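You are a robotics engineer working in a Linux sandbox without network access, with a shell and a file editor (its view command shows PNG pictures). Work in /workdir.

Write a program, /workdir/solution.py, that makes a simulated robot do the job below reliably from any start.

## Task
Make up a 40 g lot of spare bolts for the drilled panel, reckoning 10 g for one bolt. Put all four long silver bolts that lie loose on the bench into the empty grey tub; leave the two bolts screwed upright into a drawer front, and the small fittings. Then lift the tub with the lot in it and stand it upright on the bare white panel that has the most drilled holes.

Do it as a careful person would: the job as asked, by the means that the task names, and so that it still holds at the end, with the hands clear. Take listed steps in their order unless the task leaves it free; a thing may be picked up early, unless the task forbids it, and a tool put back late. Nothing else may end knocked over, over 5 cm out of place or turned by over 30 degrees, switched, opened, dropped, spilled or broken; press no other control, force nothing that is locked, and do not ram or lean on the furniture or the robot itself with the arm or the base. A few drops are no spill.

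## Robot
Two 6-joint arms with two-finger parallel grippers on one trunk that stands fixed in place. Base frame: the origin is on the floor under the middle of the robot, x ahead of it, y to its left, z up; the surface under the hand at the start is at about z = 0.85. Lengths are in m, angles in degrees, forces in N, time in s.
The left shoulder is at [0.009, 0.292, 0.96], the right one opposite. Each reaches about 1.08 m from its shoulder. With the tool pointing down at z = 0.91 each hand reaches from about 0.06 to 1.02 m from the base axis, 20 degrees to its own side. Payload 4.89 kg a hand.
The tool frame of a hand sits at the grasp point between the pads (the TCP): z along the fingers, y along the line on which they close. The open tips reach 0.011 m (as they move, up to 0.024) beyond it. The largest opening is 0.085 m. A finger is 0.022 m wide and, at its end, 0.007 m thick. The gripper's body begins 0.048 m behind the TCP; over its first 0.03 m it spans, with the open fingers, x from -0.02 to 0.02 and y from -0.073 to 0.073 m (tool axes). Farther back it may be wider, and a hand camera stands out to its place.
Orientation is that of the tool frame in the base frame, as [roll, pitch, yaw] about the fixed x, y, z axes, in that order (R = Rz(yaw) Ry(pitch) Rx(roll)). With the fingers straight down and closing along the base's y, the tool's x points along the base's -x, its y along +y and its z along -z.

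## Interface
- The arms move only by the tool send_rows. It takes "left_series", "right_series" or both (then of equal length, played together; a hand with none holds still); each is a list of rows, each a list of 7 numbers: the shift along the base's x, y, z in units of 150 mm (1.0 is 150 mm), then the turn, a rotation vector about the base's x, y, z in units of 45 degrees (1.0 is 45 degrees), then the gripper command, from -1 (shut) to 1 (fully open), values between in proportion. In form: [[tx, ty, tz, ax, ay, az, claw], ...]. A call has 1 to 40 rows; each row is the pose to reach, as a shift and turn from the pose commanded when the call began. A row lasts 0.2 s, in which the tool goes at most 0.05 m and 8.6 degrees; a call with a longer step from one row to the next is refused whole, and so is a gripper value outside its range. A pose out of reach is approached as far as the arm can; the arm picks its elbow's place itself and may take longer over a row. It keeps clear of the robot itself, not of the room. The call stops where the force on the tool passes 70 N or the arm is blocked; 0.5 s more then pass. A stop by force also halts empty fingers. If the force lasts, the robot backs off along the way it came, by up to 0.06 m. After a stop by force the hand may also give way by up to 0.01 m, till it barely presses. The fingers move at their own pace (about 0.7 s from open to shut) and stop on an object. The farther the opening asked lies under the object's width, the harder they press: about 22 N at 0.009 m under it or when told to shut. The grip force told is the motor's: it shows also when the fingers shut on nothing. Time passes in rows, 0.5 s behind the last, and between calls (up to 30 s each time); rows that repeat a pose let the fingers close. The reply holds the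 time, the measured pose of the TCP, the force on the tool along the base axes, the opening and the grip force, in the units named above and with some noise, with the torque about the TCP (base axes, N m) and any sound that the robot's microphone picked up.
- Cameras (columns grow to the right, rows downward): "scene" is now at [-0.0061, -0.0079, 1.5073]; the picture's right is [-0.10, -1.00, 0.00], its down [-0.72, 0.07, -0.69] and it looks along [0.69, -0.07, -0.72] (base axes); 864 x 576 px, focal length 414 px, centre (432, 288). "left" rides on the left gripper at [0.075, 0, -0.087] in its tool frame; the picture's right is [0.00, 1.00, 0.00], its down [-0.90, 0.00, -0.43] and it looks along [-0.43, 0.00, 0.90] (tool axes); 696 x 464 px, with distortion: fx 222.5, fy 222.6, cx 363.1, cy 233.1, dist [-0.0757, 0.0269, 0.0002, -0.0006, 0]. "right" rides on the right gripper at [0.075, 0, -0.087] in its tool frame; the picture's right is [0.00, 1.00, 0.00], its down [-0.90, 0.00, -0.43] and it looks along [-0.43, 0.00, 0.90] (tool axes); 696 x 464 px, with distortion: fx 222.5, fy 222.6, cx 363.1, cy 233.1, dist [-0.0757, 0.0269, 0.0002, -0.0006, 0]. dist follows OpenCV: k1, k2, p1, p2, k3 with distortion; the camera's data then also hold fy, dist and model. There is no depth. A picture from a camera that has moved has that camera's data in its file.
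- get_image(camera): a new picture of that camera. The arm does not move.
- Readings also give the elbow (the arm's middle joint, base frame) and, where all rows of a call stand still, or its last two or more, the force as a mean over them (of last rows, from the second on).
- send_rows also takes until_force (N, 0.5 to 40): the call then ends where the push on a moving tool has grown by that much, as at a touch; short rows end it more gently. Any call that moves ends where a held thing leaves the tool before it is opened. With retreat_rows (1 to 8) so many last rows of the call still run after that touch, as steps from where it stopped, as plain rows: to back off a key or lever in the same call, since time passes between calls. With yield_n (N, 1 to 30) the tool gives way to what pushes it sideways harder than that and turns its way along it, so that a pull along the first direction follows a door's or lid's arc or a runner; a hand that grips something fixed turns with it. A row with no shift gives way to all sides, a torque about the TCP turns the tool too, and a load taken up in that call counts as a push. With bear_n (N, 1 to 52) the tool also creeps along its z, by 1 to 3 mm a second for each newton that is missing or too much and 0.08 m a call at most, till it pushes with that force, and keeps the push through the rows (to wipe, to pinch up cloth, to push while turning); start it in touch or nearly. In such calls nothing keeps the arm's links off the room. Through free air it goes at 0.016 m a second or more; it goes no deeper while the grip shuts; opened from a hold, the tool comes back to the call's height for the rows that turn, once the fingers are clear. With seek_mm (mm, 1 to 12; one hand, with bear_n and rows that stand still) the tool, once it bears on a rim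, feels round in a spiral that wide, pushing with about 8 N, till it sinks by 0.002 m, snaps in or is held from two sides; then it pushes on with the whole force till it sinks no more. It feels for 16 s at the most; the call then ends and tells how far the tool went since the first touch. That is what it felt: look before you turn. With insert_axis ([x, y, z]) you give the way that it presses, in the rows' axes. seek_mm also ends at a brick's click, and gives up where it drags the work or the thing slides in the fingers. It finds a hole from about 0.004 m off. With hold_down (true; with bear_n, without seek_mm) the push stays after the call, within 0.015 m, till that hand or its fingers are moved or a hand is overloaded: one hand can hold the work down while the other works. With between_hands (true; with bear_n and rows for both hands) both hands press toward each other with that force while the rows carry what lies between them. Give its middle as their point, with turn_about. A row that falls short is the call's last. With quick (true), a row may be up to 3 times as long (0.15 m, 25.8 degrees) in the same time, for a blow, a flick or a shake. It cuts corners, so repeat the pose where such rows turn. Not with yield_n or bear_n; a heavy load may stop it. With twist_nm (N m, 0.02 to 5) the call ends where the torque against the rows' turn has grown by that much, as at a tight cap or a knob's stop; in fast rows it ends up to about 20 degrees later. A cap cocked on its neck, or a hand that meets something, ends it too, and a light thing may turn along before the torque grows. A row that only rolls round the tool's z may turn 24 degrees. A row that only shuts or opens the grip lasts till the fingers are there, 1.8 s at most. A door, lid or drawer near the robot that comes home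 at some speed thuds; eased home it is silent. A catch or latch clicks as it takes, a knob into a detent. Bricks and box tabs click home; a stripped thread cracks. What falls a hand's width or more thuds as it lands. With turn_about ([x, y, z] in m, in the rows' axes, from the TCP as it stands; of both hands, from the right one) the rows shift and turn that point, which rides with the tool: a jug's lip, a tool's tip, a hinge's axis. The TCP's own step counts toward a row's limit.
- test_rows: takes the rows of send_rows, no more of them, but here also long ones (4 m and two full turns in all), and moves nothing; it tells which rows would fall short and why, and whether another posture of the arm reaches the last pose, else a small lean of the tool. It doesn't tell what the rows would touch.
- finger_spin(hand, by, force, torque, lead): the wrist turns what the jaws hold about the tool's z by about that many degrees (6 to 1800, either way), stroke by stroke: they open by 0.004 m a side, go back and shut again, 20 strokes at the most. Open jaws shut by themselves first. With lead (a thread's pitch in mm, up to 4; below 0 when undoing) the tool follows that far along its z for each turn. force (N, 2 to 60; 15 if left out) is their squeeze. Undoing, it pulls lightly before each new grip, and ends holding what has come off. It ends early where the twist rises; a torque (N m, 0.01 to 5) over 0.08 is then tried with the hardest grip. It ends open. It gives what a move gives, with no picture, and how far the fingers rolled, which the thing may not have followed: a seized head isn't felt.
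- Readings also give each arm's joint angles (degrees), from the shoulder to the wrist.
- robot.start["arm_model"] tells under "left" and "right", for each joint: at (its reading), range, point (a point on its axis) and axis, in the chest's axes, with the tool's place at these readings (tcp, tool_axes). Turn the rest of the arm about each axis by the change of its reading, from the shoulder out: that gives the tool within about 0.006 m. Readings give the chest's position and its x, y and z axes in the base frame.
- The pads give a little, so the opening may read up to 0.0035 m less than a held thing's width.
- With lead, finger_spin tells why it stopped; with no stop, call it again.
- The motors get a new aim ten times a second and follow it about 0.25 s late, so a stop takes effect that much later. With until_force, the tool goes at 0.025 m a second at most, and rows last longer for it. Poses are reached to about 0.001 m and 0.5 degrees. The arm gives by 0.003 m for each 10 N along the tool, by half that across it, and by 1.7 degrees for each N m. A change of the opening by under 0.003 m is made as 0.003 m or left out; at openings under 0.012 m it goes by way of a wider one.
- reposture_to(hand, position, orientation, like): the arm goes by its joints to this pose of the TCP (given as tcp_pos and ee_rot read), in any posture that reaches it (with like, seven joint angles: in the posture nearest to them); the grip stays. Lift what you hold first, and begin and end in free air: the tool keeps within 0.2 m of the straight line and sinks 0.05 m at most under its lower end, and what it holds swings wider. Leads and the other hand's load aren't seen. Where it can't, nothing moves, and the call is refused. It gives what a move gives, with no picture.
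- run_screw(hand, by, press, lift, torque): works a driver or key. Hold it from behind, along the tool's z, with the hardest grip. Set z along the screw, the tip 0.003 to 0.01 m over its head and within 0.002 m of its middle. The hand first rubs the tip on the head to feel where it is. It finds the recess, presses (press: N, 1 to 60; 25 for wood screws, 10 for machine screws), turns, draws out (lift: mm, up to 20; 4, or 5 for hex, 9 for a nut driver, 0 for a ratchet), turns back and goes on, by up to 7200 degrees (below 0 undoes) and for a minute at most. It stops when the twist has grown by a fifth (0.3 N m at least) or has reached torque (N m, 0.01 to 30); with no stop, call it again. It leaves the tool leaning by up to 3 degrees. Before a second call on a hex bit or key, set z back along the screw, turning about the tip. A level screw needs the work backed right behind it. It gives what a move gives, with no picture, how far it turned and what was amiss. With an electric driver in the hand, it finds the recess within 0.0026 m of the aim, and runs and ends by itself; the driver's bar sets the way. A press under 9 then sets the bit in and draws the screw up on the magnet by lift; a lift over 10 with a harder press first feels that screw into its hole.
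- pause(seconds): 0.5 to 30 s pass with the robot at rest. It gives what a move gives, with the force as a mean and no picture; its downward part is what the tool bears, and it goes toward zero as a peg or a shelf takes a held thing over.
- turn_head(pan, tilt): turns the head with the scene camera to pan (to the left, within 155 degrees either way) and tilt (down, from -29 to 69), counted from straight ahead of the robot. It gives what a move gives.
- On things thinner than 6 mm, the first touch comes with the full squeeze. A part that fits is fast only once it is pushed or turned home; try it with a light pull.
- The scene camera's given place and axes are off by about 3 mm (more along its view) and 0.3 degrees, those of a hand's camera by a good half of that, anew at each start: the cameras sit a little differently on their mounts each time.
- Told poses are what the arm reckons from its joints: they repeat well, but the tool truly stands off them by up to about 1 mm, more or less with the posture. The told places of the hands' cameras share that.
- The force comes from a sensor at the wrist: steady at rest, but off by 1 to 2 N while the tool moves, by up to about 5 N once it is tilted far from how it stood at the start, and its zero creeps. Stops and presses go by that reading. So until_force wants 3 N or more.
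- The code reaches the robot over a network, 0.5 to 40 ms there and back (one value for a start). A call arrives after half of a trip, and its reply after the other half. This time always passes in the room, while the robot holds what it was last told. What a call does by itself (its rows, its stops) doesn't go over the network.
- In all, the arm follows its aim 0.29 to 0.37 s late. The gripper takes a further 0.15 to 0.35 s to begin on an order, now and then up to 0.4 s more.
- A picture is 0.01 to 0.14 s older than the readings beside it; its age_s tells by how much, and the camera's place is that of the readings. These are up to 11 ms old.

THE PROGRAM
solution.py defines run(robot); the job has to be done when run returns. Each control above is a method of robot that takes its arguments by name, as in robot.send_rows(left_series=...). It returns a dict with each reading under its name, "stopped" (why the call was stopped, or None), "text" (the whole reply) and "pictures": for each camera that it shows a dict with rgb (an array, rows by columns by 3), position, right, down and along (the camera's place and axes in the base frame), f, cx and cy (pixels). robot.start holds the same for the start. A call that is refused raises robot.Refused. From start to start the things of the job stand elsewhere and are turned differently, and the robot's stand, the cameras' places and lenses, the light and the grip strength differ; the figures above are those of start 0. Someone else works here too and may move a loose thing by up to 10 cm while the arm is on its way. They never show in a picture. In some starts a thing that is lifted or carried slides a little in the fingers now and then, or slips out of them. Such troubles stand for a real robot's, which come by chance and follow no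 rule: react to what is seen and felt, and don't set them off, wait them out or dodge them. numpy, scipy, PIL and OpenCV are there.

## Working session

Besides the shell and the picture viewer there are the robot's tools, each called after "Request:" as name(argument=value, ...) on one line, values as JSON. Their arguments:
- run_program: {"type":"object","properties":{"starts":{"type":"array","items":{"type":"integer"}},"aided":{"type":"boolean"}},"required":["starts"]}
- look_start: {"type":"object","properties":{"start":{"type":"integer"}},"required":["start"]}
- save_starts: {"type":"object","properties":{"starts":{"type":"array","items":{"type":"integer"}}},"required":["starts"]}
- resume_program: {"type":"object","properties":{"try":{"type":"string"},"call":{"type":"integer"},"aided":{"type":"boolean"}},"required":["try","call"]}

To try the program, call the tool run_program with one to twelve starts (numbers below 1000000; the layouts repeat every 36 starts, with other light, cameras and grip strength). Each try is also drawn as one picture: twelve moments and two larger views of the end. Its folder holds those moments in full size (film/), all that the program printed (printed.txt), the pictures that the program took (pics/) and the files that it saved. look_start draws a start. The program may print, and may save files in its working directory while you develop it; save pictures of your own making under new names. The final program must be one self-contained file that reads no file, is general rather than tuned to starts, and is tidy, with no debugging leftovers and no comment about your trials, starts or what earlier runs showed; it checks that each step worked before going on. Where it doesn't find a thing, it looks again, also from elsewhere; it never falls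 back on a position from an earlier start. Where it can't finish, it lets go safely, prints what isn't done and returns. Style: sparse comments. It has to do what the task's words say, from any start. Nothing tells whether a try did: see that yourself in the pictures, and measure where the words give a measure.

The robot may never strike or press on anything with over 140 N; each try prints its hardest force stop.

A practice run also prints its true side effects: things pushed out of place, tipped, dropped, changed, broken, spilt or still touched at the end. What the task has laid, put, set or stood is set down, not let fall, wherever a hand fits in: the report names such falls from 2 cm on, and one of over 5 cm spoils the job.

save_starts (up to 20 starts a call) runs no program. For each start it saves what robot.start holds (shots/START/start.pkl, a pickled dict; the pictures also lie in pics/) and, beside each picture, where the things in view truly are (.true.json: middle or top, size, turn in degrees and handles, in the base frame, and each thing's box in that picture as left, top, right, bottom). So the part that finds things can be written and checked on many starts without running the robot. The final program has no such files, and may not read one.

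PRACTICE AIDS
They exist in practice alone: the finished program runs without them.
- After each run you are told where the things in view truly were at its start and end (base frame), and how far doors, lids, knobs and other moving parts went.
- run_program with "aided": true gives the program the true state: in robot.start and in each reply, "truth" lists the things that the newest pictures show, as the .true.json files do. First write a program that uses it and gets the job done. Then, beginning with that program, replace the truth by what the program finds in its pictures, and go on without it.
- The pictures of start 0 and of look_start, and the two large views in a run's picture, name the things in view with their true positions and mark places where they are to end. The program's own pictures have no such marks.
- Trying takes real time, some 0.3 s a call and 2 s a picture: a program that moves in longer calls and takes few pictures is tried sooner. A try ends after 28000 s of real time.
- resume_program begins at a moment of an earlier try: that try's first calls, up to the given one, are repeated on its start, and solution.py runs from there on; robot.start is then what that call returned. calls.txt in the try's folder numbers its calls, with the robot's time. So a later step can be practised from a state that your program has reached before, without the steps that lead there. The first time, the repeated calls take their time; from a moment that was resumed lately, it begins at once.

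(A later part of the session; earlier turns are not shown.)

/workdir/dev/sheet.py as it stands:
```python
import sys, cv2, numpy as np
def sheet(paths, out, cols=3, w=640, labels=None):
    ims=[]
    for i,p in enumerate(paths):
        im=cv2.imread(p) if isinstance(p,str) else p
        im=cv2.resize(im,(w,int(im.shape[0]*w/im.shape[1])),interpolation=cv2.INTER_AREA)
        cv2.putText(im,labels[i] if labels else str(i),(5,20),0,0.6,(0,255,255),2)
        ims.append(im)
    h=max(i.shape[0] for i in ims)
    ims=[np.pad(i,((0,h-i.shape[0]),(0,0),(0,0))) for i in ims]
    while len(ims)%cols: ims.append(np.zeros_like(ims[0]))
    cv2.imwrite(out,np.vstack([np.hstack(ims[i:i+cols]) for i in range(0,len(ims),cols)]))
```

```bash
cd /workdir; grep -v "^\[" runs/004_start0/printed.txt | cut -c1-200; grep "^\[" runs/004_start0/printed.txt | head -8 | python3 -c "
import sys
for l in sys.stdin: print([(t['centre'],t['tilt'],t['foot_top_z']) for t in eval(l) if t['centre'][2]>0.854])"; python3 -c "
import sys,glob; sys.path.insert(0,'dev')
from sheet import *
ps=sorted(glob.glob('runs/004_start0/pics/0*.png'))[3:]
print([p[-13:] for p in ps])
sheet(ps[:20],'dev/s1.png',cols=5,w=390,labels=[p[-13:-4] for p in ps[:20]])
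sheet(ps[20:],'dev/s2.png',cols=5,w=390,labels=[p[-13:-4] for p in ps[20:]])
"
```

```text
right -> [ 0.6   -0.138  1.024] at [0.6002, -0.1375, 1.0241] [-180.0, -0.1, 89.9] F [0.6, -0.1, 0.5] M [0.01, 0.07, 0.01] w 0.0243 0.1 stop None t 3.1 []
right -> [ 0.6   -0.138  0.934] at [0.6003, -0.1377, 0.9339] [179.9, -0.2, 90.0] F [0.3, 0.2, 1.0] M [-0.03, 0.05, 0.02] w 0.0243 0.1 stop None t 4.5 []
right -> [ 0.6   -0.138  0.886] at [0.6025, -0.1379, 0.9097] [175.6, -0.9, 89.9] F [-6.9, -4.6, 49.2] M [0.66, -1.93, -0.05] w 0.0253 1.6 stop None t 5.6 []
right -> [ 0.6   -0.138  0.87 ] at [0.6039, -0.1374, 0.9097] [174.2, -1.3, 89.9] F [-1.1, 0.6, 4.4] M [0.04, -0.27, 0.0] w 0.0248 0.8 stop stopped in row 1 (right hand): the force on the tool changed 
touch [0.0039 0.0006 0.0357]
right -> [ 0.6039 -0.1374  0.9112] at [0.604, -0.1376, 0.9102] [175.0, -1.0, 89.9] F [-0.5, 0.4, 1.5] M [-0.01, -0.11, 0.0] w 0.0243 0.0 stop None t 7.5 []
right -> [ 0.6039 -0.1374  0.9112] at [0.6038, -0.1375, 0.9109] [175.5, -1.1, 89.9] F [0.0, -0.4, -0.6] M [0.04, 0.0, 0.01] w 0.0 17.6 stop None t 9.0 []
right -> [ 0.6039 -0.1374  1.0297] at [0.6038, -0.1376, 1.0301] [175.4, -1.1, 89.9] F [0.0, 0.2, -0.1] M [-0.04, -0.01, -0.02] w 0.0 17.5 stop None t 10.3 []
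right -> [ 0.674 -0.115  1.   ] at [0.6739, -0.1148, 0.9992] [179.9, 0.3, 89.9] F [-0.2, 0.1, 0.3] M [-0.01, -0.04, 0.0] w 0.0 17.7 stop None t 11.4 []
right -> [ 0.674 -0.115  0.95 ] at [0.6734, -0.1149, 0.9501] [179.7, 0.2, 89.9] F [0.0, -0.2, 0.7] M [0.04, 0.0, 0.03] w 0.0 17.5 stop None t 12.6 []
right -> [ 0.674 -0.115  0.916] at [0.6742, -0.1149, 0.9167] [179.7, 0.2, 89.9] F [0.3, 0.1, 0.6] M [-0.01, 0.05, 0.02] w 0.0 18.2 stop None t 14.6 []
right -> [ 0.6742 -0.1149  0.9167] at [0.6742, -0.115, 0.9167] [179.7, 0.2, 89.9] F [0.2, 0.2, 0.8] M [-0.03, 0.03, 0.01] w 0.0109 0.0 stop None t 16.5 []
head pan, tilt: [-5.6, 46.2]
right -> [ 0.674 -0.115  1.02 ] at [0.6745, -0.1151, 1.02] [179.7, 0.2, 89.9] F [-0.1, 0.1, -0.6] M [-0.02, -0.02, -0.02] w 0.0109 0.0 stop None t 17.8 []
right -> [ 0.7056 -0.2372  1.0247] at [0.705, -0.2375, 1.025] [-179.8, 0.0, 130.0] F [0.5, 0.7, 0.2] M [-0.12, 0.09, 0.01] w 0.024 0.0 stop None t 19.7 []
right -> [ 0.7056 -0.2372  0.9347] at [0.7063, -0.2368, 0.935] [180.0, -45.0, 130.1] F [-2.1, 2.5, 0.7] M [-0.37, -0.31, 0.03] w 0.024 0.1 stop None t 21.6 []
right -> [ 0.7056 -0.2372  0.8867] at [0.7054, -0.237, 0.8861] [179.9, -45.1, 130.1] F [-1.9, 2.0, 0.6] M [-0.3, -0.27, 0.01] w 0.024 0.2 stop None t 22.7 []
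right -> [ 0.7056 -0.2372  0.8707] at [0.7054, -0.2371, 0.8748] [180.0, -45.1, 130.1] F [-1.9, 2.3, 0.9] M [-0.3, -0.22, 0.03] w 0.024 0.0 stop stopped in row 1 (right hand): the force on the tool cha
touch [-2.22204526e-04  1.34311183e-04  5.12626585e-05]
right -> [ 0.7054 -0.2371  0.8763] at [0.7052, -0.2371, 0.8758] [179.9, -45.0, 130.1] F [-1.9, 2.0, 0.0] M [-0.27, -0.23, 0.0] w 0.024 0.1 stop None t 25.1 []
right -> [ 0.7054 -0.2371  0.8763] at [0.7055, -0.2371, 0.8766] [179.9, -45.0, 130.1] F [-1.4, 2.0, -0.5] M [-0.24, -0.14, 0.05] w 0.0061 19.9 stop None t 27.0 []
right -> [ 0.7054 -0.2371  0.9948] at [0.7056, -0.2372, 0.9954] [179.9, -45.0, 130.1] F [-2.3, 1.4, -0.8] M [-0.13, -0.23, -0.06] w 0.0061 20.2 stop None t 28.3 []
right -> [ 0.674 -0.115  1.   ] at [0.6738, -0.1152, 0.9992] [179.9, -0.3, 129.7] F [0.9, -0.6, 0.2] M [0.07, 0.1, 0.0] w 0.0061 19.9 stop None t 30.2 []
right -> [ 0.674 -0.115  0.95 ] at [0.6744, -0.1153, 0.95] [-180.0, -0.1, 129.8] F [0.5, -0.5, 0.2] M [0.07, 0.07, 0.01] w 0.0056 19.7 stop None t 31.4 []
right -> [ 0.674 -0.115  0.916] at [0.6737, -0.1149, 0.9159] [-180.0, -0.1, 129.8] F [0.1, -0.1, 0.3] M [0.01, 0.0, 0.01] w 0.0056 19.6 stop None t 33.4 []
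right -> [ 0.6737 -0.1149  0.9159] at [0.6737, -0.115, 0.916] [-180.0, -0.1, 129.8] F [0.2, 0.1, 0.4] M [-0.02, 0.02, 0.0] w 0.0109 0.0 stop None t 35.3 []
head pan, tilt: [-5.6, 46.2]
right -> [ 0.674 -0.115  1.02 ] at [0.6739, -0.1145, 1.0207] [179.9, -0.1, 129.8] F [0.4, -0.4, -0.3] M [0.03, 0.06, 0.0] w 0.0109 0.0 stop None t 36.6 []
right -> [ 0.55 -0.35  1.15] at [0.5499, -0.3503, 1.1494] [-179.9, 0.0, 180.0] F [0.4, 0.0, -0.5] M [-0.01, 0.07, -0.01] w 0.0109 0.0 stop None t 38.9 []
left -> [0.7    0.2493 1.0215] at [0.7, 0.2502, 1.0218] [-179.9, 0.0, -90.1] F [-0.6, -0.5, 0.6] M [0.06, -0.09, -0.01] w 0.024 0.1 stop None t 41.9 []
left -> [0.7    0.2493 0.9315] at [0.7006, 0.2485, 0.9308] [179.8, -59.9, -90.0] F [-1.2, -1.1, -1.1] M [-0.06, -0.07, 0.11] w 0.024 0.1 stop None t 44.2 []
left -> [0.7    0.2493 0.8835] at [0.6991, 0.2492, 0.884] [179.6, -60.0, -89.5] F [-0.6, -1.7, -1.1] M [-0.02, -0.03, 0.03] w 0.024 0.1 stop None t 45.6 []
left -> [0.7    0.2493 0.8675] at [0.7, 0.2489, 0.8715] [179.6, -60.1, -89.4] F [-1.5, -1.7, 0.4] M [-0.03, -0.06, 0.04] w 0.0237 0.1 stop stopped in row 1 (left hand): the force on the tool changed b
touch [ 0.00000000e+00 -3.84609691e-04 -2.62794416e-05]
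left -> [0.7    0.2489 0.873 ] at [0.7001, 0.2491, 0.8725] [179.6, -60.0, -89.4] F [-0.8, -1.5, -0.8] M [0.0, -0.06, 0.06] w 0.024 0.0 stop None t 48.0 []
left -> [0.7    0.2489 0.873 ] at [0.7001, 0.2491, 0.8734] [179.6, -60.0, -89.4] F [-1.1, -1.1, -1.0] M [-0.04, -0.08, 0.11] w 0.0061 20.8 stop None t 50.0 []
left -> [0.7    0.2489 0.9915] at [0.6997, 0.2494, 0.9918] [179.9, -60.1, -89.9] F [-1.1, -1.0, -1.4] M [-0.1, -0.07, 0.09] w 0.0061 20.7 stop None t 51.5 []
left -> [ 0.674 -0.115  1.   ] at [0.6739, -0.1156, 0.9997] [-179.9, 0.0, -89.9] F [0.3, 0.5, -0.1] M [-0.07, 0.05, -0.01] w 0.0061 20.1 stop None t 54.0 []
left -> [ 0.674 -0.115  0.95 ] at [0.6735, -0.1149, 0.9505] [-179.8, 0.0, -89.9] F [-0.4, 0.0, 0.2] M [0.0, -0.07, 0.0] w 0.0061 20.8 stop None t 55.1 []
left -> [ 0.674 -0.115  0.916] at [0.6746, -0.1147, 0.9154] [-179.9, 0.1, -89.9] F [-0.1, -0.6, 0.4] M [0.08, -0.02, 0.0] w 0.0061 20.4 stop None t 57.2 []
left -> [ 0.6746 -0.1147  0.9154] at [0.6746, -0.1147, 0.9154] [-179.8, 0.1, -89.9] F [-0.2, -0.3, 0.1] M [0.04, -0.04, 0.01] w 0.0109 0.0 stop None t 59.1 []
head pan, tilt: [-5.6, 46.2]
left -> [ 0.674 -0.115  1.02 ] at [0.674, -0.1149, 1.02] [-179.8, 0.0, -89.9] F [0.2, 0.1, -0.1] M [-0.01, 0.01, -0.02] w 0.0109 0.1 stop None t 60.4 []
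left -> [0.6023 0.1505 1.0263] at [0.602, 0.1502, 1.0261] [179.8, 0.0, -170.1] F [0.0, -0.5, 0.4] M [0.08, -0.01, 0.0] w 0.024 0.0 stop None t 63.3 []
left -> [0.6023 0.1505 0.9363] at [0.6023, 0.1504, 0.9371] [-180.0, -30.1, -169.8] F [-1.6, -0.4, -1.2] M [0.1, -0.12, -0.03] w 0.024 0.1 stop None t 64.8 []
left -> [0.6023 0.1505 0.8883] at [0.6026, 0.1504, 0.8875] [-179.9, -29.9, -170.3] F [-1.2, -0.7, -0.5] M [0.15, -0.13, -0.05] w 0.024 0.0 stop None t 65.9 []
left -> [0.6023 0.1505 0.8723] at [0.6023, 0.1504, 0.8765] [180.0, -29.8, -170.3] F [-0.9, -0.7, 0.6] M [0.17, -0.09, -0.05] w 0.024 0.0 stop stopped in row 1 (left hand): the force on the tool change
touch [ 4.61677792e-05 -1.13335199e-04  2.15390309e-04]
left -> [0.6023 0.1504 0.878 ] at [0.6024, 0.1504, 0.877] [-179.9, -29.8, -170.3] F [-0.9, -0.1, -0.1] M [0.08, -0.12, -0.01] w 0.024 0.0 stop None t 68.3 []
left -> [0.6023 0.1504 0.878 ] at [0.6024, 0.1503, 0.8785] [-179.9, -29.8, -170.3] F [-1.5, -0.2, -0.3] M [0.08, -0.19, -0.01] w 0.0061 20.3 stop None t 69.8 []
left -> [0.6023 0.1504 0.9965] at [0.6016, 0.1505, 0.9973] [-179.9, -29.7, -170.3] F [-1.4, -0.4, -0.5] M [0.11, -0.16, -0.04] w 0.0061 20.1 stop None t 71.1 []
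left -> [ 0.674 -0.115  1.   ] at [0.6749, -0.1151, 0.9992] [180.0, -0.5, -170.1] F [-0.2, 0.3, 0.0] M [-0.05, -0.02, 0.0] w 0.0061 20.4 stop None t 73.2 []
left -> [ 0.674 -0.115  0.95 ] at [0.6737, -0.1149, 0.9496] [-180.0, -0.1, -170.1] F [-0.2, 0.2, 0.3] M [-0.03, -0.03, 0.0] w 0.0061 20.1 stop None t 74.3 []
left -> [ 0.674 -0.115  0.916] at [0.6738, -0.1149, 0.9168] [-180.0, -0.1, -170.1] F [-0.4, 0.6, 0.2] M [-0.09, -0.07, 0.0] w 0.0061 20.7 stop None t 76.4 []
left -> [ 0.6738 -0.1149  0.9168] at [0.6738, -0.1149, 0.9168] [-180.0, -0.1, -170.1] F [-0.6, 0.3, -0.2] M [-0.05, -0.1, 0.0] w 0.0109 0.1 stop None t 78.3 []
head pan, tilt: [-5.6, 46.2]
left -> [ 0.674 -0.115  1.02 ] at [0.6737, -0.1146, 1.0191] [-180.0, -0.1, -170.1] F [-0.8, -0.1, -0.6] M [0.01, -0.12, -0.02] w 0.0109 0.1 stop None t 79.6 []
left -> [ 0.74  -0.115  1.   ] at [0.7407, -0.1153, 1.0008] [-179.9, -0.1, 180.0] F [-0.2, -0.2, -0.2] M [0.03, -0.03, 0.0] w 0.0851 0.1 stop None t 81.3 []
[]
[]
[([0.675, -0.116, 0.968], 135, [0.95, 0.986])]
[([0.675, -0.116, 0.884], 135, [0.866, 0.903])]
[([0.674, -0.126, 0.857], 90, [0.853, 0.861]), ([0.674, -0.111, 0.965], 28, [0.944, 0.986])]
[([0.674, -0.126, 0.857], 90, [0.853, 0.861]), ([0.675, -0.111, 0.881], 28, [0.86, 0.902])]
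[([0.674, -0.126, 0.857], 90, [0.853, 0.861]), ([0.675, -0.115, 0.97], 120, [0.956, 0.984]), ([0.675, -0.112, 0.857], 90, [0.853, 0.861])]
[([0.674, -0.126, 0.857], 90, [0.853, 0.861]), ([0.674, -0.115, 0.888], 120, [0.873, 0.902]), ([0.675, -0.112, 0.857], 90, [0.853, 0.861])]
['002_right.png', '004_right.png', '007_right.png', '008_scene.png', '012_right.png', '014_right.png', '017_right.png', '019_right.png', '021_right.png', '025_right.png', '027_right.png', '030_right.png', '032_right.png', '033_scene.png', '037_right.png', '040_right.png', '042_right.png', '044_right.png', '047_right.png', '050_right.png', '/054_left.png', '/057_left.png', '/059_left.png', '060_scene.png', '/064_left.png', '/067_left.png', '/069_left.png', '/071_left.png', '/074_left.png', '/077_left.png', '/080_left.png', '/082_left.png', '/084_left.png', '085_scene.png', '/089_left.png', '/092_left.png', '/094_left.png', '/096_left.png', '/099_left.png']
```

View /workdir/dev/s1.png

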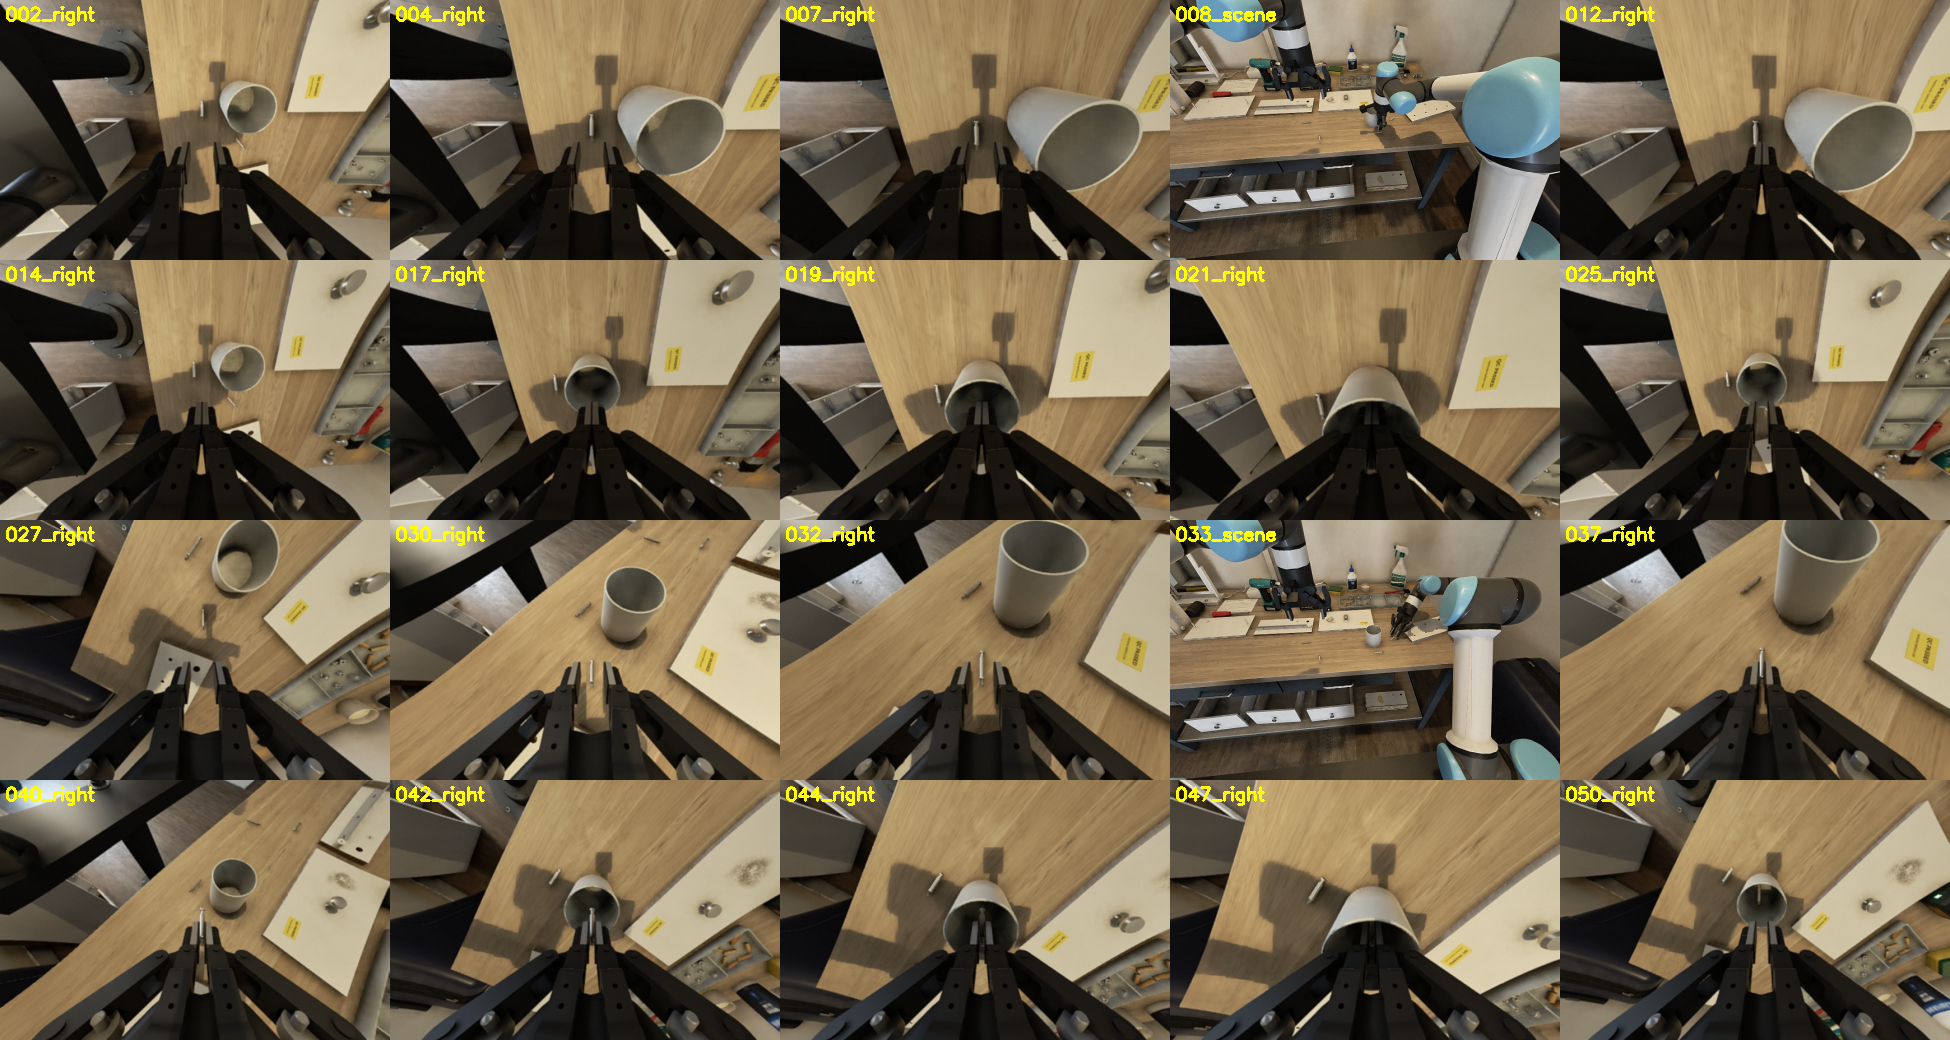

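View /workdir/dev/s2.png

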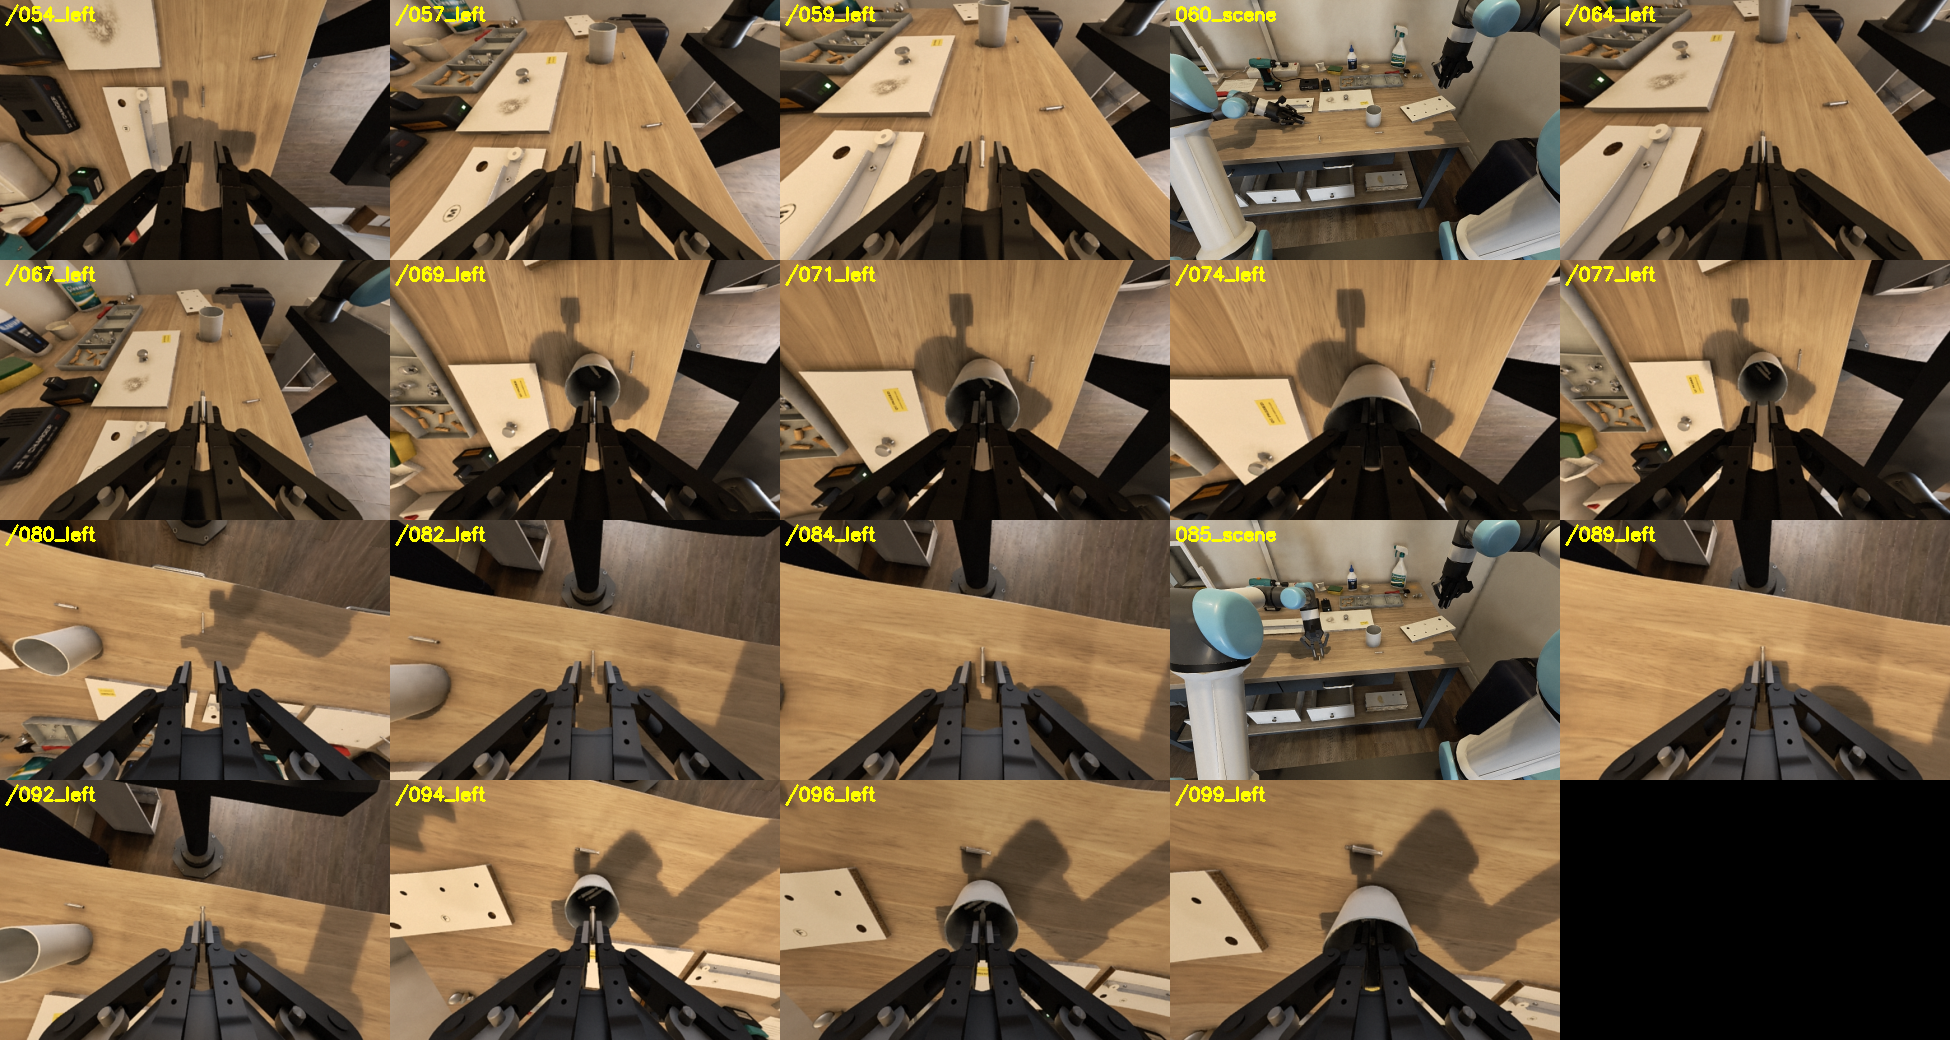

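```bash
cd /workdir; df -h . | tail -1; cat > dev/aided.py <<'E'
import numpy as np, cv2, pickle
from scipy.spatial.transform import Rotation

BENCH = 0.85
TUB_R, TUB_H = 0.038, 0.085
TIP = 0.024
TRAVEL = 1.01
LOG = []

def wrap(a): return (a + 180) % 360 - 180
def unit(a): return np.array([np.cos(np.radians(a)), np.sin(np.radians(a))])
def heading(v): return np.degrees(np.arctan2(v[1], v[0]))
def at(xy, z): return np.array([xy[0], xy[1], z])
def tool(yaw, tilt=0.0): return Rotation.from_euler('ZY', [yaw, 180 + tilt], degrees=True)

class Hand:
    def __init__(s, job, name):
        s.job, s.name = job, name
        s.side = 1 if name == 'left' else -1
        s.base = np.array([0.06, 0.42 * s.side])
        s.opening = 0.085
    @property
    def pos(s): return np.array(s.job.state[s.name + '_tcp_pos'], float)
    @property
    def rot(s): return Rotation.from_euler('xyz', s.job.state[s.name + '_ee_rot'], degrees=True)
    @property
    def width(s): return s.job.state[s.name + '_grip_width']
    def angles(s):
        m = s.rot.as_matrix()
        yaw = heading(m[:, 1]) - 90
        return yaw, np.degrees(np.arctan2(-m[:2, 2] @ unit(yaw), -m[2, 2]))
    def azimuth(s, p, yaw, tilt):
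        d = (p - 0.242 * tool(yaw, tilt).as_matrix()[:, 2])[:2] - s.base
        return heading(d) + s.side * np.degrees(np.arcsin(min(1, 0.127 / np.linalg.norm(d))))
    def unwound(s, p, yaw, tilt):
        az = s.azimuth(p, yaw, tilt)
        return az + wrap(yaw - az)
    def stretch(s, p, yaw, tilt=0):
        z = tool(yaw, tilt).as_matrix()[:, 2]
        w = p - 0.242 * z - at(s.base, 0.96)
        az = s.azimuth(p, yaw, tilt)
        lat = at(unit(az + 90), 0)
        u = np.cross(z, lat); u /= np.linalg.norm(u)
        v = w - 0.1 * u
        return np.linalg.norm(v - (v @ lat) * lat)
    def reaches(s, p, yaw, tilt=0):
        return 0.2 < s.stretch(p, yaw, tilt) < 0.805 and abs(wrap(yaw - s.azimuth(p, yaw, tilt))) < 160
    def move(s, p, yaw=None, tilt=None, width=None, speed=0.22, hold=0, **kw):
        p = np.array(p, float)
        y0, t0 = s.angles(); p0 = s.pos
        y0 = s.unwound(p0, y0, t0)
        yaw = y0 if yaw is None else yaw
        tilt = t0 if tilt is None else tilt
        yaw = s.unwound(p, yaw, tilt)
        if width is not None: s.opening = width
        n = max(1, int(np.ceil(max(np.linalg.norm(p - p0) / (0.2 * speed), np.hypot(yaw - y0, tilt - t0) / 8))))
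        path = [(p0 + (p - p0) * f, tool(y0 + (yaw - y0) * f, t0 + (tilt - t0) * f)) for f in np.arange(1, n + 1) / n] 
        path += path[-1:] * hold
        for i in range(0, len(path), 20):
            a, r = s.pos, s.rot
            rows = [[*((q - a) / 0.15), *((R * r.inv()).as_rotvec(degrees=True) / 45), s.opening / 0.0425 - 1] for q, R in path[i:i + 20]]
            st = s.job.state = s.job.robot.send_rows(**{s.name + '_series': np.array(rows).tolist()}, **kw)
            print(f"{st['time_s']:6.1f} {s.name} -> {np.round(p,4)} y{yaw:.0f} t{tilt:.0f} err {np.round((s.pos-p)*1000,1)} F{st[s.name+'_force']} w{s.width} g{st[s.name+'_grasp_force']} J{st[s.name+'_joint angles']}", st['stopped'] or '', [l for l in st['text'].split('\n') if l.split(':')[0] not in st or 'sound' in l or 'short' in l])
            if st['stopped']: return st['stopped']

def hand_points(w):
    s = np.arange(0, 0.171, 0.005)
    hy = np.interp(s, [0, .035, .05, .085, .11, .12, .17], [w/2+.008, w/2+.014, w/2+.034, .07, .07, .045, .045])
    hx = np.interp(s, [0, .04, .05, .085, .09, .17], [.011, .011, .02, .02, .038, .038])
    f = np.linspace(-1, 1, 9)
    return np.array([[a * x, b * y, TIP - d] for d, x, y in zip(s, hx, hy) for a in f[::2] for b in f])

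class Job:
    def __init__(s, robot):
        s.robot, s.state = robot, robot.start
        s.hands = [Hand(s, 'left'), Hand(s, 'right')]
        s.bolts, s.tub, s.panel, s.tubz = [], None, None, BENCH
        s.note(robot.start)
    def note(s, r):
        for t in r['truth']:
            c = np.array(t.get('centre', [0,0,0]))
            if t['name'] == 'glue tub':
                if s.tub is not None and np.linalg.norm(s.tub - c[:2]) > 0.004: print('   TUB MOVED', s.tub, c, t['tilt'])
                s.tub = c[:2]; s.tubz = t['foot_top_z'][0]
            if t['name'] == 'drilled panel':
                if s.panel is not None and np.linalg.norm(s.panel[0] - c[:2]) > 0.004: print('   PANEL MOVED', s.panel, c, t['yaw'])
                s.panel = (c[:2], t['yaw'])
        for t in r['truth']:
            c = np.array(t.get('centre', [0,0,0]))
            if t['name'] == 'spare cam bolt' and c[2] < 0.872 and np.linalg.norm(c[:2] - s.tub) > 0.038:
                old = [b for b in s.bolts if np.linalg.norm(b[0] - c[:2]) < 0.01]
                if not old: print('   NEW BOLT', c, t['yaw'])
                s.bolts = [b for b in s.bolts if np.linalg.norm(b[0] - c[:2]) >= 0.01] + [(c[:2], t['yaw'] + 90)]
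        return [np.array(t['centre'][:2]) for t in r['truth'] if t['name'] == 'spare cam bolt']
    def look(s, cam, tag):
        r = s.robot.get_image(camera=cam)
        LOG.append(dict(tag=tag, cam=cam, reply={k: v for k, v in r.items() if k != 'pictures'}))
        return s.note(r)
    def park(s, h):
        goal = at(h.base + [0.36, 0], 1.2)
        if np.linalg.norm(h.pos - goal) > 0.02:
            h.move(at(h.pos, max(h.pos[2], 1.08)), tilt=0)
            h.move(goal, 0, 0, 0.085)
    def use(s, h):
        for o in s.hands:
            if o is not h: s.park(o)
    def grasps(s, b):
        out = []
        for h in s.hands:
            if not h.reaches(at(s.tub, TRAVEL), h.azimuth(at(s.tub, TRAVEL), 0, 0)): continue
            for end in (0, 180):
                for tilt, cost in ((35, 0), (45, 1), (22, 2)):
                    u = unit(b[1] + end); yaw = b[1] + end + 180
                    m = tool(yaw, tilt).as_matrix()
                    p = at(b[0] - 0.011 * u, BENCH) - TIP * m[:, 2] + 0.011 * m[:, 0]
                    back = p - 0.07 * m[:, 2]
                    if not all(h.reaches(*q) for q in ((p, yaw, tilt), (back, yaw, tilt), (at(back, TRAVEL), yaw, tilt), (at(back, TRAVEL), yaw, 0), (at(p, TRAVEL), yaw, 0))): continue
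                    pts = hand_points(0.02) @ m.T
                    pts = np.vstack([pts + p + (back - p) * f for f in (0, .5, 1)])
                    gap = np.hypot(np.maximum(np.linalg.norm(pts[:, :2] - s.tub, axis=1) - TUB_R, 0), np.maximum(pts[:, 2] - BENCH - TUB_H, 0)).min()
                    if gap < 0.006: continue
                    out.append((cost + 100 * max(0, 0.025 - gap) + abs(wrap(yaw - h.azimuth(p, yaw, tilt))) / 200 + 3 * max(0, h.stretch(back, yaw, tilt) - 0.65) + 3*max(0,h.stretch(at(s.tub,TRAVEL),0,0)-0.65), h, p, back, yaw, tilt, gap))
        return sorted(out, key=lambda o: o[0])
    def fetch(s, b):
        g = s.grasps(b)
        if not g: print('NO GRASP', b); return None
        _, h, p, back, yaw, tilt, gap = g[0]
        print('grasp', b, h.name, yaw, tilt, 'gap', gap)
        s.use(h)
        h.move(at(back, TRAVEL), yaw, 0, 0.05)
        seen = s.look(h.name, 'bolt_look')
        s.bolts = [x for x in s.bolts if np.linalg.norm(x[0] - b[0]) > 0.01]
        if not any(np.linalg.norm(c - b[0]) < 0.01 for c in seen): print('BOLT GONE'); return None
        h.move(at(back, TRAVEL - 0.02), yaw, tilt, 0.02)
        h.move(back, yaw, tilt)
        seen = s.look(h.name, 'bolt_hover')
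        s.bolts = [x for x in s.bolts if np.linalg.norm(x[0] - b[0]) > 0.01]
        if not any(np.linalg.norm(c - b[0]) < 0.01 for c in seen): print('BOLT GONE 2'); h.move(at(back, TRAVEL)); return None
        h.move(p + [0, 0, 0.012], yaw, tilt, speed=0.1, until_force=8)
        h.move(p - [0, 0, 0.004], yaw, tilt, until_force=4)
        print('touch', h.pos - p)
        q = h.pos + [0, 0, 0.001]
        h.move(q, yaw, tilt)
        h.move(q, yaw, tilt, 0.0, hold=1)
        stop = h.move(back, yaw, tilt, speed=0.12) or h.move(at(back, TRAVEL), yaw, 0)
        if stop or h.width < 0.003:
            print('LOST'); h.move(at(h.pos, 1.05), yaw, 0, 0.085); s.look(h.name, 'lost'); return None
        return h
    def deposit(s, h):
        for k in range(4):
            tub = s.tub; p = at(tub, TRAVEL)
            yaw = h.angles()[0]; az = h.azimuth(p, 0, 0)
            yaw = az + np.clip(wrap(yaw - az), -140, 140)
            stop = h.move(p, yaw, 0)
            if stop or h.width < 0.003: break
            s.look(h.name, 'tub_above')
            if np.linalg.norm(tub - s.tub) > 0.003: continue
            stop = h.move(at(tub, 0.955), yaw, 0, speed=0.1) or h.move(at(tub, 0.916), yaw, 0, until_force=3)
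            if h.width < 0.003: break
            s.look(h.name, 'tub_in')
            if np.linalg.norm(tub - s.tub) > 0.003: h.move(p); continue
            h.move(h.pos, yaw, 0, 0.011, hold=1)
            h.move(p, yaw, 0)
            h.move(at(tub + 0.06 * unit(yaw), TRAVEL), yaw, 0, 0.085)
            s.look(h.name, 'tub_count')
            return True
        print('LOST ON WAY'); h.move(at(h.pos, 1.05), None, 0, 0.085); s.look(h.name, 'lost')
    def survey(s):
        rng = np.random.default_rng(int(1000 * s.tub[0]))
        d = s.tub - s.panel[0]
        along = unit(90 if s.panel[0][1] < 0 else 135)
        for f in (-0.2, 0.0, 0.25):
            p = at(s.tub + along * f + rng.uniform(-.05, .03, 2), rng.uniform(1.05, 1.12))
            h = min(s.hands, key=lambda h: np.linalg.norm(p[:2] - h.base))
            yaw = heading(along) - 90 + rng.uniform(-30, 30)
            if not h.reaches(p, yaw): continue
            s.use(h); h.move(p, yaw, 0, 0.085); s.look(h.name, 'survey')
    def carry(s):
        hs = [h for h in s.hands if all(h.reaches(at(c, 0.975), h.azimuth(at(c, 1), 0, 0)) for c in (s.tub, s.panel[0]))]
        if not hs: print('NO ARM FOR TUB'); return True
        h = hs[0]; s.use(h)
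        pan = s.panel[0]; yaw = h.azimuth(at(pan, 1), 0, 0)
        p = at(pan - 0.05 * unit(yaw), 1.05)
        while not h.reaches(p, yaw): p[:2] -= 0.01 * unit(yaw)
        h.move(p, yaw, 0, 0.085); s.look(h.name, 'panel_look')
        for k in range(3):
            tub = s.tub; yaw = h.azimuth(at(tub, 1), 0, 0)
            h.move(at(tub, 0.99), yaw, 0, 0.085); s.look(h.name, 'tub_open')
            if np.linalg.norm(tub - s.tub) < 0.002: break
        if h.move(at(tub, s.tubz + 0.065), yaw, 0, until_force=5): h.move(at(tub, 0.99)); return False
        s.look(h.name, 'tub_around')
        h.move(h.pos, yaw, 0, 0.06, hold=1)
        stop = h.move(at(tub, 0.915 + 0.043), yaw, 0, speed=0.06)
        s.look(h.name, 'tub_lifted')
        for k in range(3):
            if stop: break
            pan = s.panel[0]; yaw = h.azimuth(at(pan, 1), 0, 0)
            stop = h.move(at(pan, 0.958), yaw, 0, speed=0.1)
            s.look(h.name, 'panel_over'); s.look('scene', 'panel_over')
            if np.linalg.norm(pan - s.panel[0]) < 0.005: break
        if stop:
            print('TUB LOST'); h.move(at(h.pos, 1.03), width=0.085); s.look(h.name, 'tub_lost'); s.look('scene', 'tub_lost'); return False
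        h.move(at(pan, 0.92), yaw, 0, until_force=4)
        h.move(h.pos, yaw, 0, 0.085, hold=1)
        h.move(at(pan, 0.98), yaw, 0, speed=0.1)
        h.move(at(pan - 0.03 * unit(yaw), 1.03), yaw, 0)
        s.look(h.name, 'done')
        s.park(h); s.look('scene', 'done')
        return True
    def do(s):
        r = s.robot.test_rows(left_series=[[0,0,0.1,0,0,0,1]]); print({k: v for k, v in r.items() if k not in ('pictures', 'truth')})
        for h in s.hands: s.park(h)
        s.look('scene', 'parked')
        s.survey()
        placed = 0
        for k in range(9):
            if placed == 4: break
            if not s.bolts: s.survey()
            if not s.bolts: break
            b = min(s.bolts, key=lambda b: b[0][1])
            h = s.fetch(b)
            if h and s.deposit(h): placed += 1
        print('placed', placed)
        for k in range(3):
            if s.carry(): break

def run(robot):
    try:
        Job(robot).do()
    finally:
        pickle.dump(dict(start={k: v for k, v in robot.start.items() if k != 'pictures'}, log=LOG), open('log.pkl', 'wb'))
E
cp dev/aided.py solution.py; python3 -c "
from solution import *
print(tool(0,0).as_matrix().round(2)); print(tool(0,35).as_matrix().round(2)); print(tool(130,45).as_euler('xyz',degrees=True))"
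```

```text
/dev/vda        252G  1.5G   80G   2% /
[[-1.  0.  0.]
 [ 0.  1.  0.]
 [-0.  0. -1.]]
[[-0.82  0.   -0.57]
 [ 0.    1.    0.  ]
 [ 0.57  0.   -0.82]]
[-180.  -45.  -50.]
```

Request:
run_program(starts=[0,4], aided=true)

```text
start 0: the program ran to its end; ended at 159 s after 120 calls; force stops 0; side effects: none; picture: runs/005_start0/film.png
truly, at the start (base frame, m): spare cam bolt middle [0.6, -0.138, 0.853], turned 180.0 degrees; glue tub middle [0.674, -0.115, 0.893], turned -8.0 degrees; spare cam bolt middle [0.692, -0.221, 0.853], turned -140.0 degrees; spare cam bolt middle [0.588, 0.148, 0.853], turned -80.0 degrees; spare cam bolt middle [0.7, 0.222, 0.853], turned 180.0 degrees; drilled panel middle [0.75, -0.428, 0.857], turned 107.0 degrees
truly, at the end (base frame, m): spare cam bolt middle [0.752, -0.433, 0.877], turned 157.0 degrees; glue tub middle [0.75, -0.428, 0.908], turned -36.0 degrees; spare cam bolt middle [0.746, -0.435, 0.872], turned 18.0 degrees; spare cam bolt middle [0.748, -0.407, 0.872], turned -85.0 degrees; spare cam bolt middle [0.771, -0.43, 0.872], turned 169.0 degrees; drilled panel middle [0.75, -0.428, 0.857], turned 107.0 degrees
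truly, parts that move: right bench drawer slides from 0 (shut) to 380 (open) mm: 0 at the start, 0 to 0 on the way, 0 at the end; side panel runner roller turns from 0 (shut) to 360 (open) degrees: 0 at the start, 0 to 0 on the way, 0 at the end; screwdriver bit turns from 0 (shut) to 360 (open) degrees: 0 at the start, 0 to 0 on the way, 0 at the end; clutch collar turns from 0 (shut) to 315 (open) degrees: 315 at the start, 315 to 315 on the way, 315 at the end
6, 0.2] w0.0109 g0.1 J[31.8, 47.0, 0.0, 42.8, 90.1, 90.2, 121.9]  []
 126.8 left -> [ 0.6738 -0.056   1.01  ] y90 t0 err [0.  0.5 0.9] F[-0.5, -0.1, 0.3] w0.0851 g0.0 J[27.9, 40.3, 0.0, 54.2, 94.4, 90.2, 118.0]  []
placed 4
 127.9 left -> [ 0.6738 -0.0555  1.08  ] y90 t0 err [-0.2 -0.2 -0.4] F[0.1, -0.4, 0.1] w0.0851 g0.1 J[27.8, 40.2, 0.0, 44.4, 84.5, 89.8, 117.9]  []
 131.3 left -> [0.42 0.42 1.2 ] y0 t0 err [-0.3  0.2  0.1] F[0.2, -0.3, 0.2] w0.0851 g0.1 J[-21.9, -20.6, 0.0, 98.2, 77.8, 90.0, -21.9]  []
 133.6 right -> [ 0.701  -0.4182  1.05  ] y-11 t0 err [ 0.3  0.6 -0.6] F[0.0, -0.3, 0.2] w0.0851 g0.1 J[-11.8, 19.5, 0.0, 80.5, 99.9, 90.2, -0.9]  []
 136.8 right -> [ 0.674 -0.116  0.99 ] y16 t0 err [ 0.7 -1.2  0.5] F[0.4, -0.6, 0.2] w0.0851 g0.2 J[14.9, 27.2, 0.0, 78.4, 105.6, 89.9, -0.2]  []
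 141.4 right -> [ 0.674 -0.116  0.915] y16 t0 err [-0.4  0.6  0.6] F[0.2, -0.3, 0.0] w0.0851 g0.0 J[15.1, 30.8, 0.0, 84.5, 115.2, 89.9, -0.5]  []
 143.1 right -> [ 0.6736 -0.1154  0.9156] y16 t0 err [ 0.  -0.1  0.2] F[0.4, -0.5, 0.7] w0.0739 g21.4 J[15.1, 30.8, 0.0, 84.5, 115.2, 89.9, -0.5]  []
 144.6 right -> [ 0.674 -0.116  0.958] y16 t0 err [0.1 0.3 0.1] F[0.5, -0.5, -0.9] w0.0739 g21.9 J[15.1, 28.5, 0.0, 81.6, 110.4, 90.1, -1.0]  []
 148.7 right -> [ 0.75  -0.428  0.958] y-11 t0 err [-0.2 -0.1 -0.2] F[0.7, 0.2, -0.6] w0.0739 g21.8 J[-11.8, 29.3, 0.0, 80.0, 109.1, 90.3, -0.5]  []
   TUB MOVED [ 0.675 -0.116] [ 0.75  -0.428  0.934] 0
 150.9 right -> [ 0.75  -0.428  0.92 ] y-11 t0 err [-0.2 -0.1 11. ] F[0.6, -0.1, 1.3] w0.0739 g22.2 J[-11.9, 30.5, 0.0, 82.6, 113.1, 89.8, -0.7] stopped in row 1 (right hand): the force on the tool changed by as much as was asked; the commanded pose now lies on the row's line, as far along as the tool got []
 151.9 right -> [ 0.7498 -0.4281  0.931 ] y-11 t0 err [0. 0. 0.] F[0.4, -0.4, 0.5] w0.0851 g0.1 J[-11.9, 30.5, 0.0, 82.6, 113.1, 89.8, -0.7]  []
 153.2 right -> [ 0.75  -0.428  0.98 ] y-11 t0 err [ 0.  -0.2 -0.6] F[0.3, -0.7, -0.6] w0.0851 g0.1 J[-11.7, 28.5, 0.0, 78.1, 106.2, 90.4, 0.0]  []
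 154.3 right -> [ 0.7206 -0.4221  1.03  ] y-11 t0 err [0.3 0.4 0.8] F[0.1, -0.2, -0.4] w0.0851 g0.0 J[-11.9, 22.5, 0.0, 79.4, 102.0, 89.8, -0.7]  []
 155.4 right -> [ 0.7209 -0.4217  1.08  ] y-11 t0 err [-0.2  0.1 -0.8] F[0.3, -0.3, -0.6] w0.0851 g0.0 J[-11.9, 21.5, 0.0, 73.5, 95.1, 89.8, -0.7]  []
 158.5 right -> [ 0.42 -0.42  1.2 ] y-0 t0 err [ 0.3 -0.4  0.5] F[1.0, 0.0, -0.2] w0.0851 g0.0 J[-21.7, -20.3, 0.0, 97.9, 77.6, 90.3, -21.9]  []

start 4: the program ran to its end; ended at 151 s after 113 calls; force stops 0; side effects: none; picture: runs/005_start4/film.png
truly, at the start (base frame, m): spare cam bolt middle [0.593, 0.327, 0.853], turned -135.0 degrees; glue tub middle [0.427, 0.436, 0.893], turned -170.0 degrees; spare cam bolt middle [0.382, 0.52, 0.853], turned -35.0 degrees; spare cam bolt middle [0.409, 0.652, 0.853], turned -135.0 degrees; drilled panel middle [0.82, 0.199, 0.857], turned -100.0 degrees; side panel runner roller middle [0.497, 0.73, 0.868], turned to 0.0 degrees (shut 0.0, open 360.0); drawer knob middle [0.673, 0.624, 0.871], turned -44.0 degrees; plain drawer front middle [0.673, 0.624, 0.856], turned -44.0 degrees
truly, at the end (base frame, m): spare cam bolt middle [0.83, 0.189, 0.872], turned -174.0 degrees; glue tub middle [0.82, 0.198, 0.908], turned 161.0 degrees; spare cam bolt middle [0.825, 0.189, 0.877], turned -65.0 degrees; drilled panel middle [0.82, 0.199, 0.857], turned -100.0 degrees
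truly, parts that move: side panel runner roller turns from 0 (shut) to 360 (open) degrees: 0 at the start, 0 to 0 on the way, 0 at the end; right bench drawer slides from 0 (shut) to 380 (open) mm: 0 at the start, 0 to 0 on the way, 0 at the end; screwdriver bit turns from 0 (shut) to 360 (open) degrees: 0 at the start, 0 to 0 on the way, 0 at the end; clutch collar turns from 0 (shut) to 315 (open) degrees: 315 at the start, 315 to 315 on the way, 315 at the end
278 0.4353 0.9161] y135 t0 err [0.2 0.  0.2] F[0.6, 0.3, 0.6] w0.0109 g0.0 J[-23.4, -11.0, 0.0, 134.9, 123.9, 90.4, 111.6]  []
 119.1 left -> [0.428 0.435 1.01 ] y135 t0 err [ 0.1 -0.7 -0.3] F[0.5, -0.3, -0.8] w0.0109 g0.1 J[-23.7, -18.3, 0.0, 124.9, 106.7, 89.9, 111.4]  []
 120.9 left -> [0.3855 0.4774 1.01  ] y135 t0 err [-0.2  0.2 -0.2] F[0.8, -0.3, -0.1] w0.0853 g0.0 J[-33.9, -24.9, 0.0, 128.7, 103.9, 90.0, 101.1]  []
placed 4
 125.2 left -> [0.7704 0.2051 1.05  ] y-7 t0 err [ 0.3 -0.3  0.1] F[0.5, -0.3, 0.0] w0.0853 g0.1 J[6.5, 34.3, 0.0, 58.4, 92.5, 90.2, -0.2]  []
 128.0 left -> [0.428 0.435 0.99 ] y23 t0 err [0.  0.2 0.4] F[1.0, -0.1, 0.1] w0.0853 g0.0 J[-23.8, -17.2, 0.0, 127.1, 109.9, 89.9, -1.3]  []
 131.8 left -> [0.428 0.435 0.915] y23 t0 err [-0.1  0.2  0.2] F[0.7, -0.2, -0.2] w0.0853 g0.0 J[-23.6, -11.0, 0.0, 135.1, 124.1, 90.1, -1.2]  []
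 132.9 left -> [0.4279 0.4352 0.9152] y23 t0 err [0.  0.1 0.2] F[0.8, 0.1, 0.6] w0.0756 g24.6 J[-23.6, -11.0, 0.0, 135.1, 124.1, 90.2, -1.2]  []
 134.4 left -> [0.428 0.435 0.958] y23 t0 err [-0.2  0.1 -0.3] F[0.8, -0.2, -1.0] w0.0756 g24.3 J[-23.6, -15.0, 0.0, 130.8, 115.8, 90.1, -1.2]  []
 139.2 left -> [0.82  0.199 0.958] y-7 t0 err [-50.9  30.9  -0.5] F[0.3, 0.0, -0.7] w0.0756 g25.1 J[4.5, 35.2, 0.0, 70.7, 105.8, 89.9, 1.8]  []
 140.5 left -> [0.82  0.199 0.958] y-7 t0 err [-0.5 -0.3  0.2] F[0.0, 0.4, -0.8] w0.0756 g24.9 J[6.5, 43.6, 0.0, 56.4, 100.0, 89.9, -0.8]  []
   TUB MOVED [0.428 0.434] [0.819 0.198 0.936] 0
 142.7 left -> [0.82  0.199 0.92 ] y-7 t0 err [ 0.3 -0.1  9.7] F[0.7, -0.1, 1.1] w0.0756 g24.7 J[6.5, 44.7, 0.0, 58.7, 103.3, 90.0, -0.3] stopped in row 1 (left hand): the force on the tool changed by as much as was asked; the commanded pose now lies on the row's line, as far along as the tool got []
 144.5 left -> [0.8203 0.1989 0.9297] y-7 t0 err [0.  0.  0.1] F[0.5, -0.4, 0.4] w0.0853 g0.0 J[6.5, 44.7, 0.0, 58.7, 103.4, 90.0, -0.4]  []
 145.8 left -> [0.82  0.199 0.98 ] y-7 t0 err [0.2 0.1 0.3] F[0.1, 0.4, -0.3] w0.0853 g0.0 J[6.5, 43.2, 0.0, 53.8, 97.0, 90.0, -0.9]  []
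 147.1 left -> [0.7902 0.2026 1.03  ] y-7 t0 err [-0.3 -0.2 -0.1] F[0.7, 0.3, -0.2] w0.0853 g0.0 J[6.4, 37.4, 0.0, 56.4, 93.9, 90.0, -0.4]  []
 148.3 left -> [0.7899 0.2024 1.08  ] y-7 t0 err [ 0.4  0.3 -0.2] F[0.5, 0.1, -0.3] w0.0853 g0.0 J[6.4, 37.4, 0.0, 49.1, 86.6, 90.0, -0.4]  []
 151.2 left -> [0.42 0.42 1.2 ] y0 t0 err [-0.7 -0.4 -0.1] F[0.5, -0.1, -0.2] w0.0853 g0.0 J[-21.8, -20.4, 0.0, 98.1, 77.4, 90.0, -22.2]  []
```

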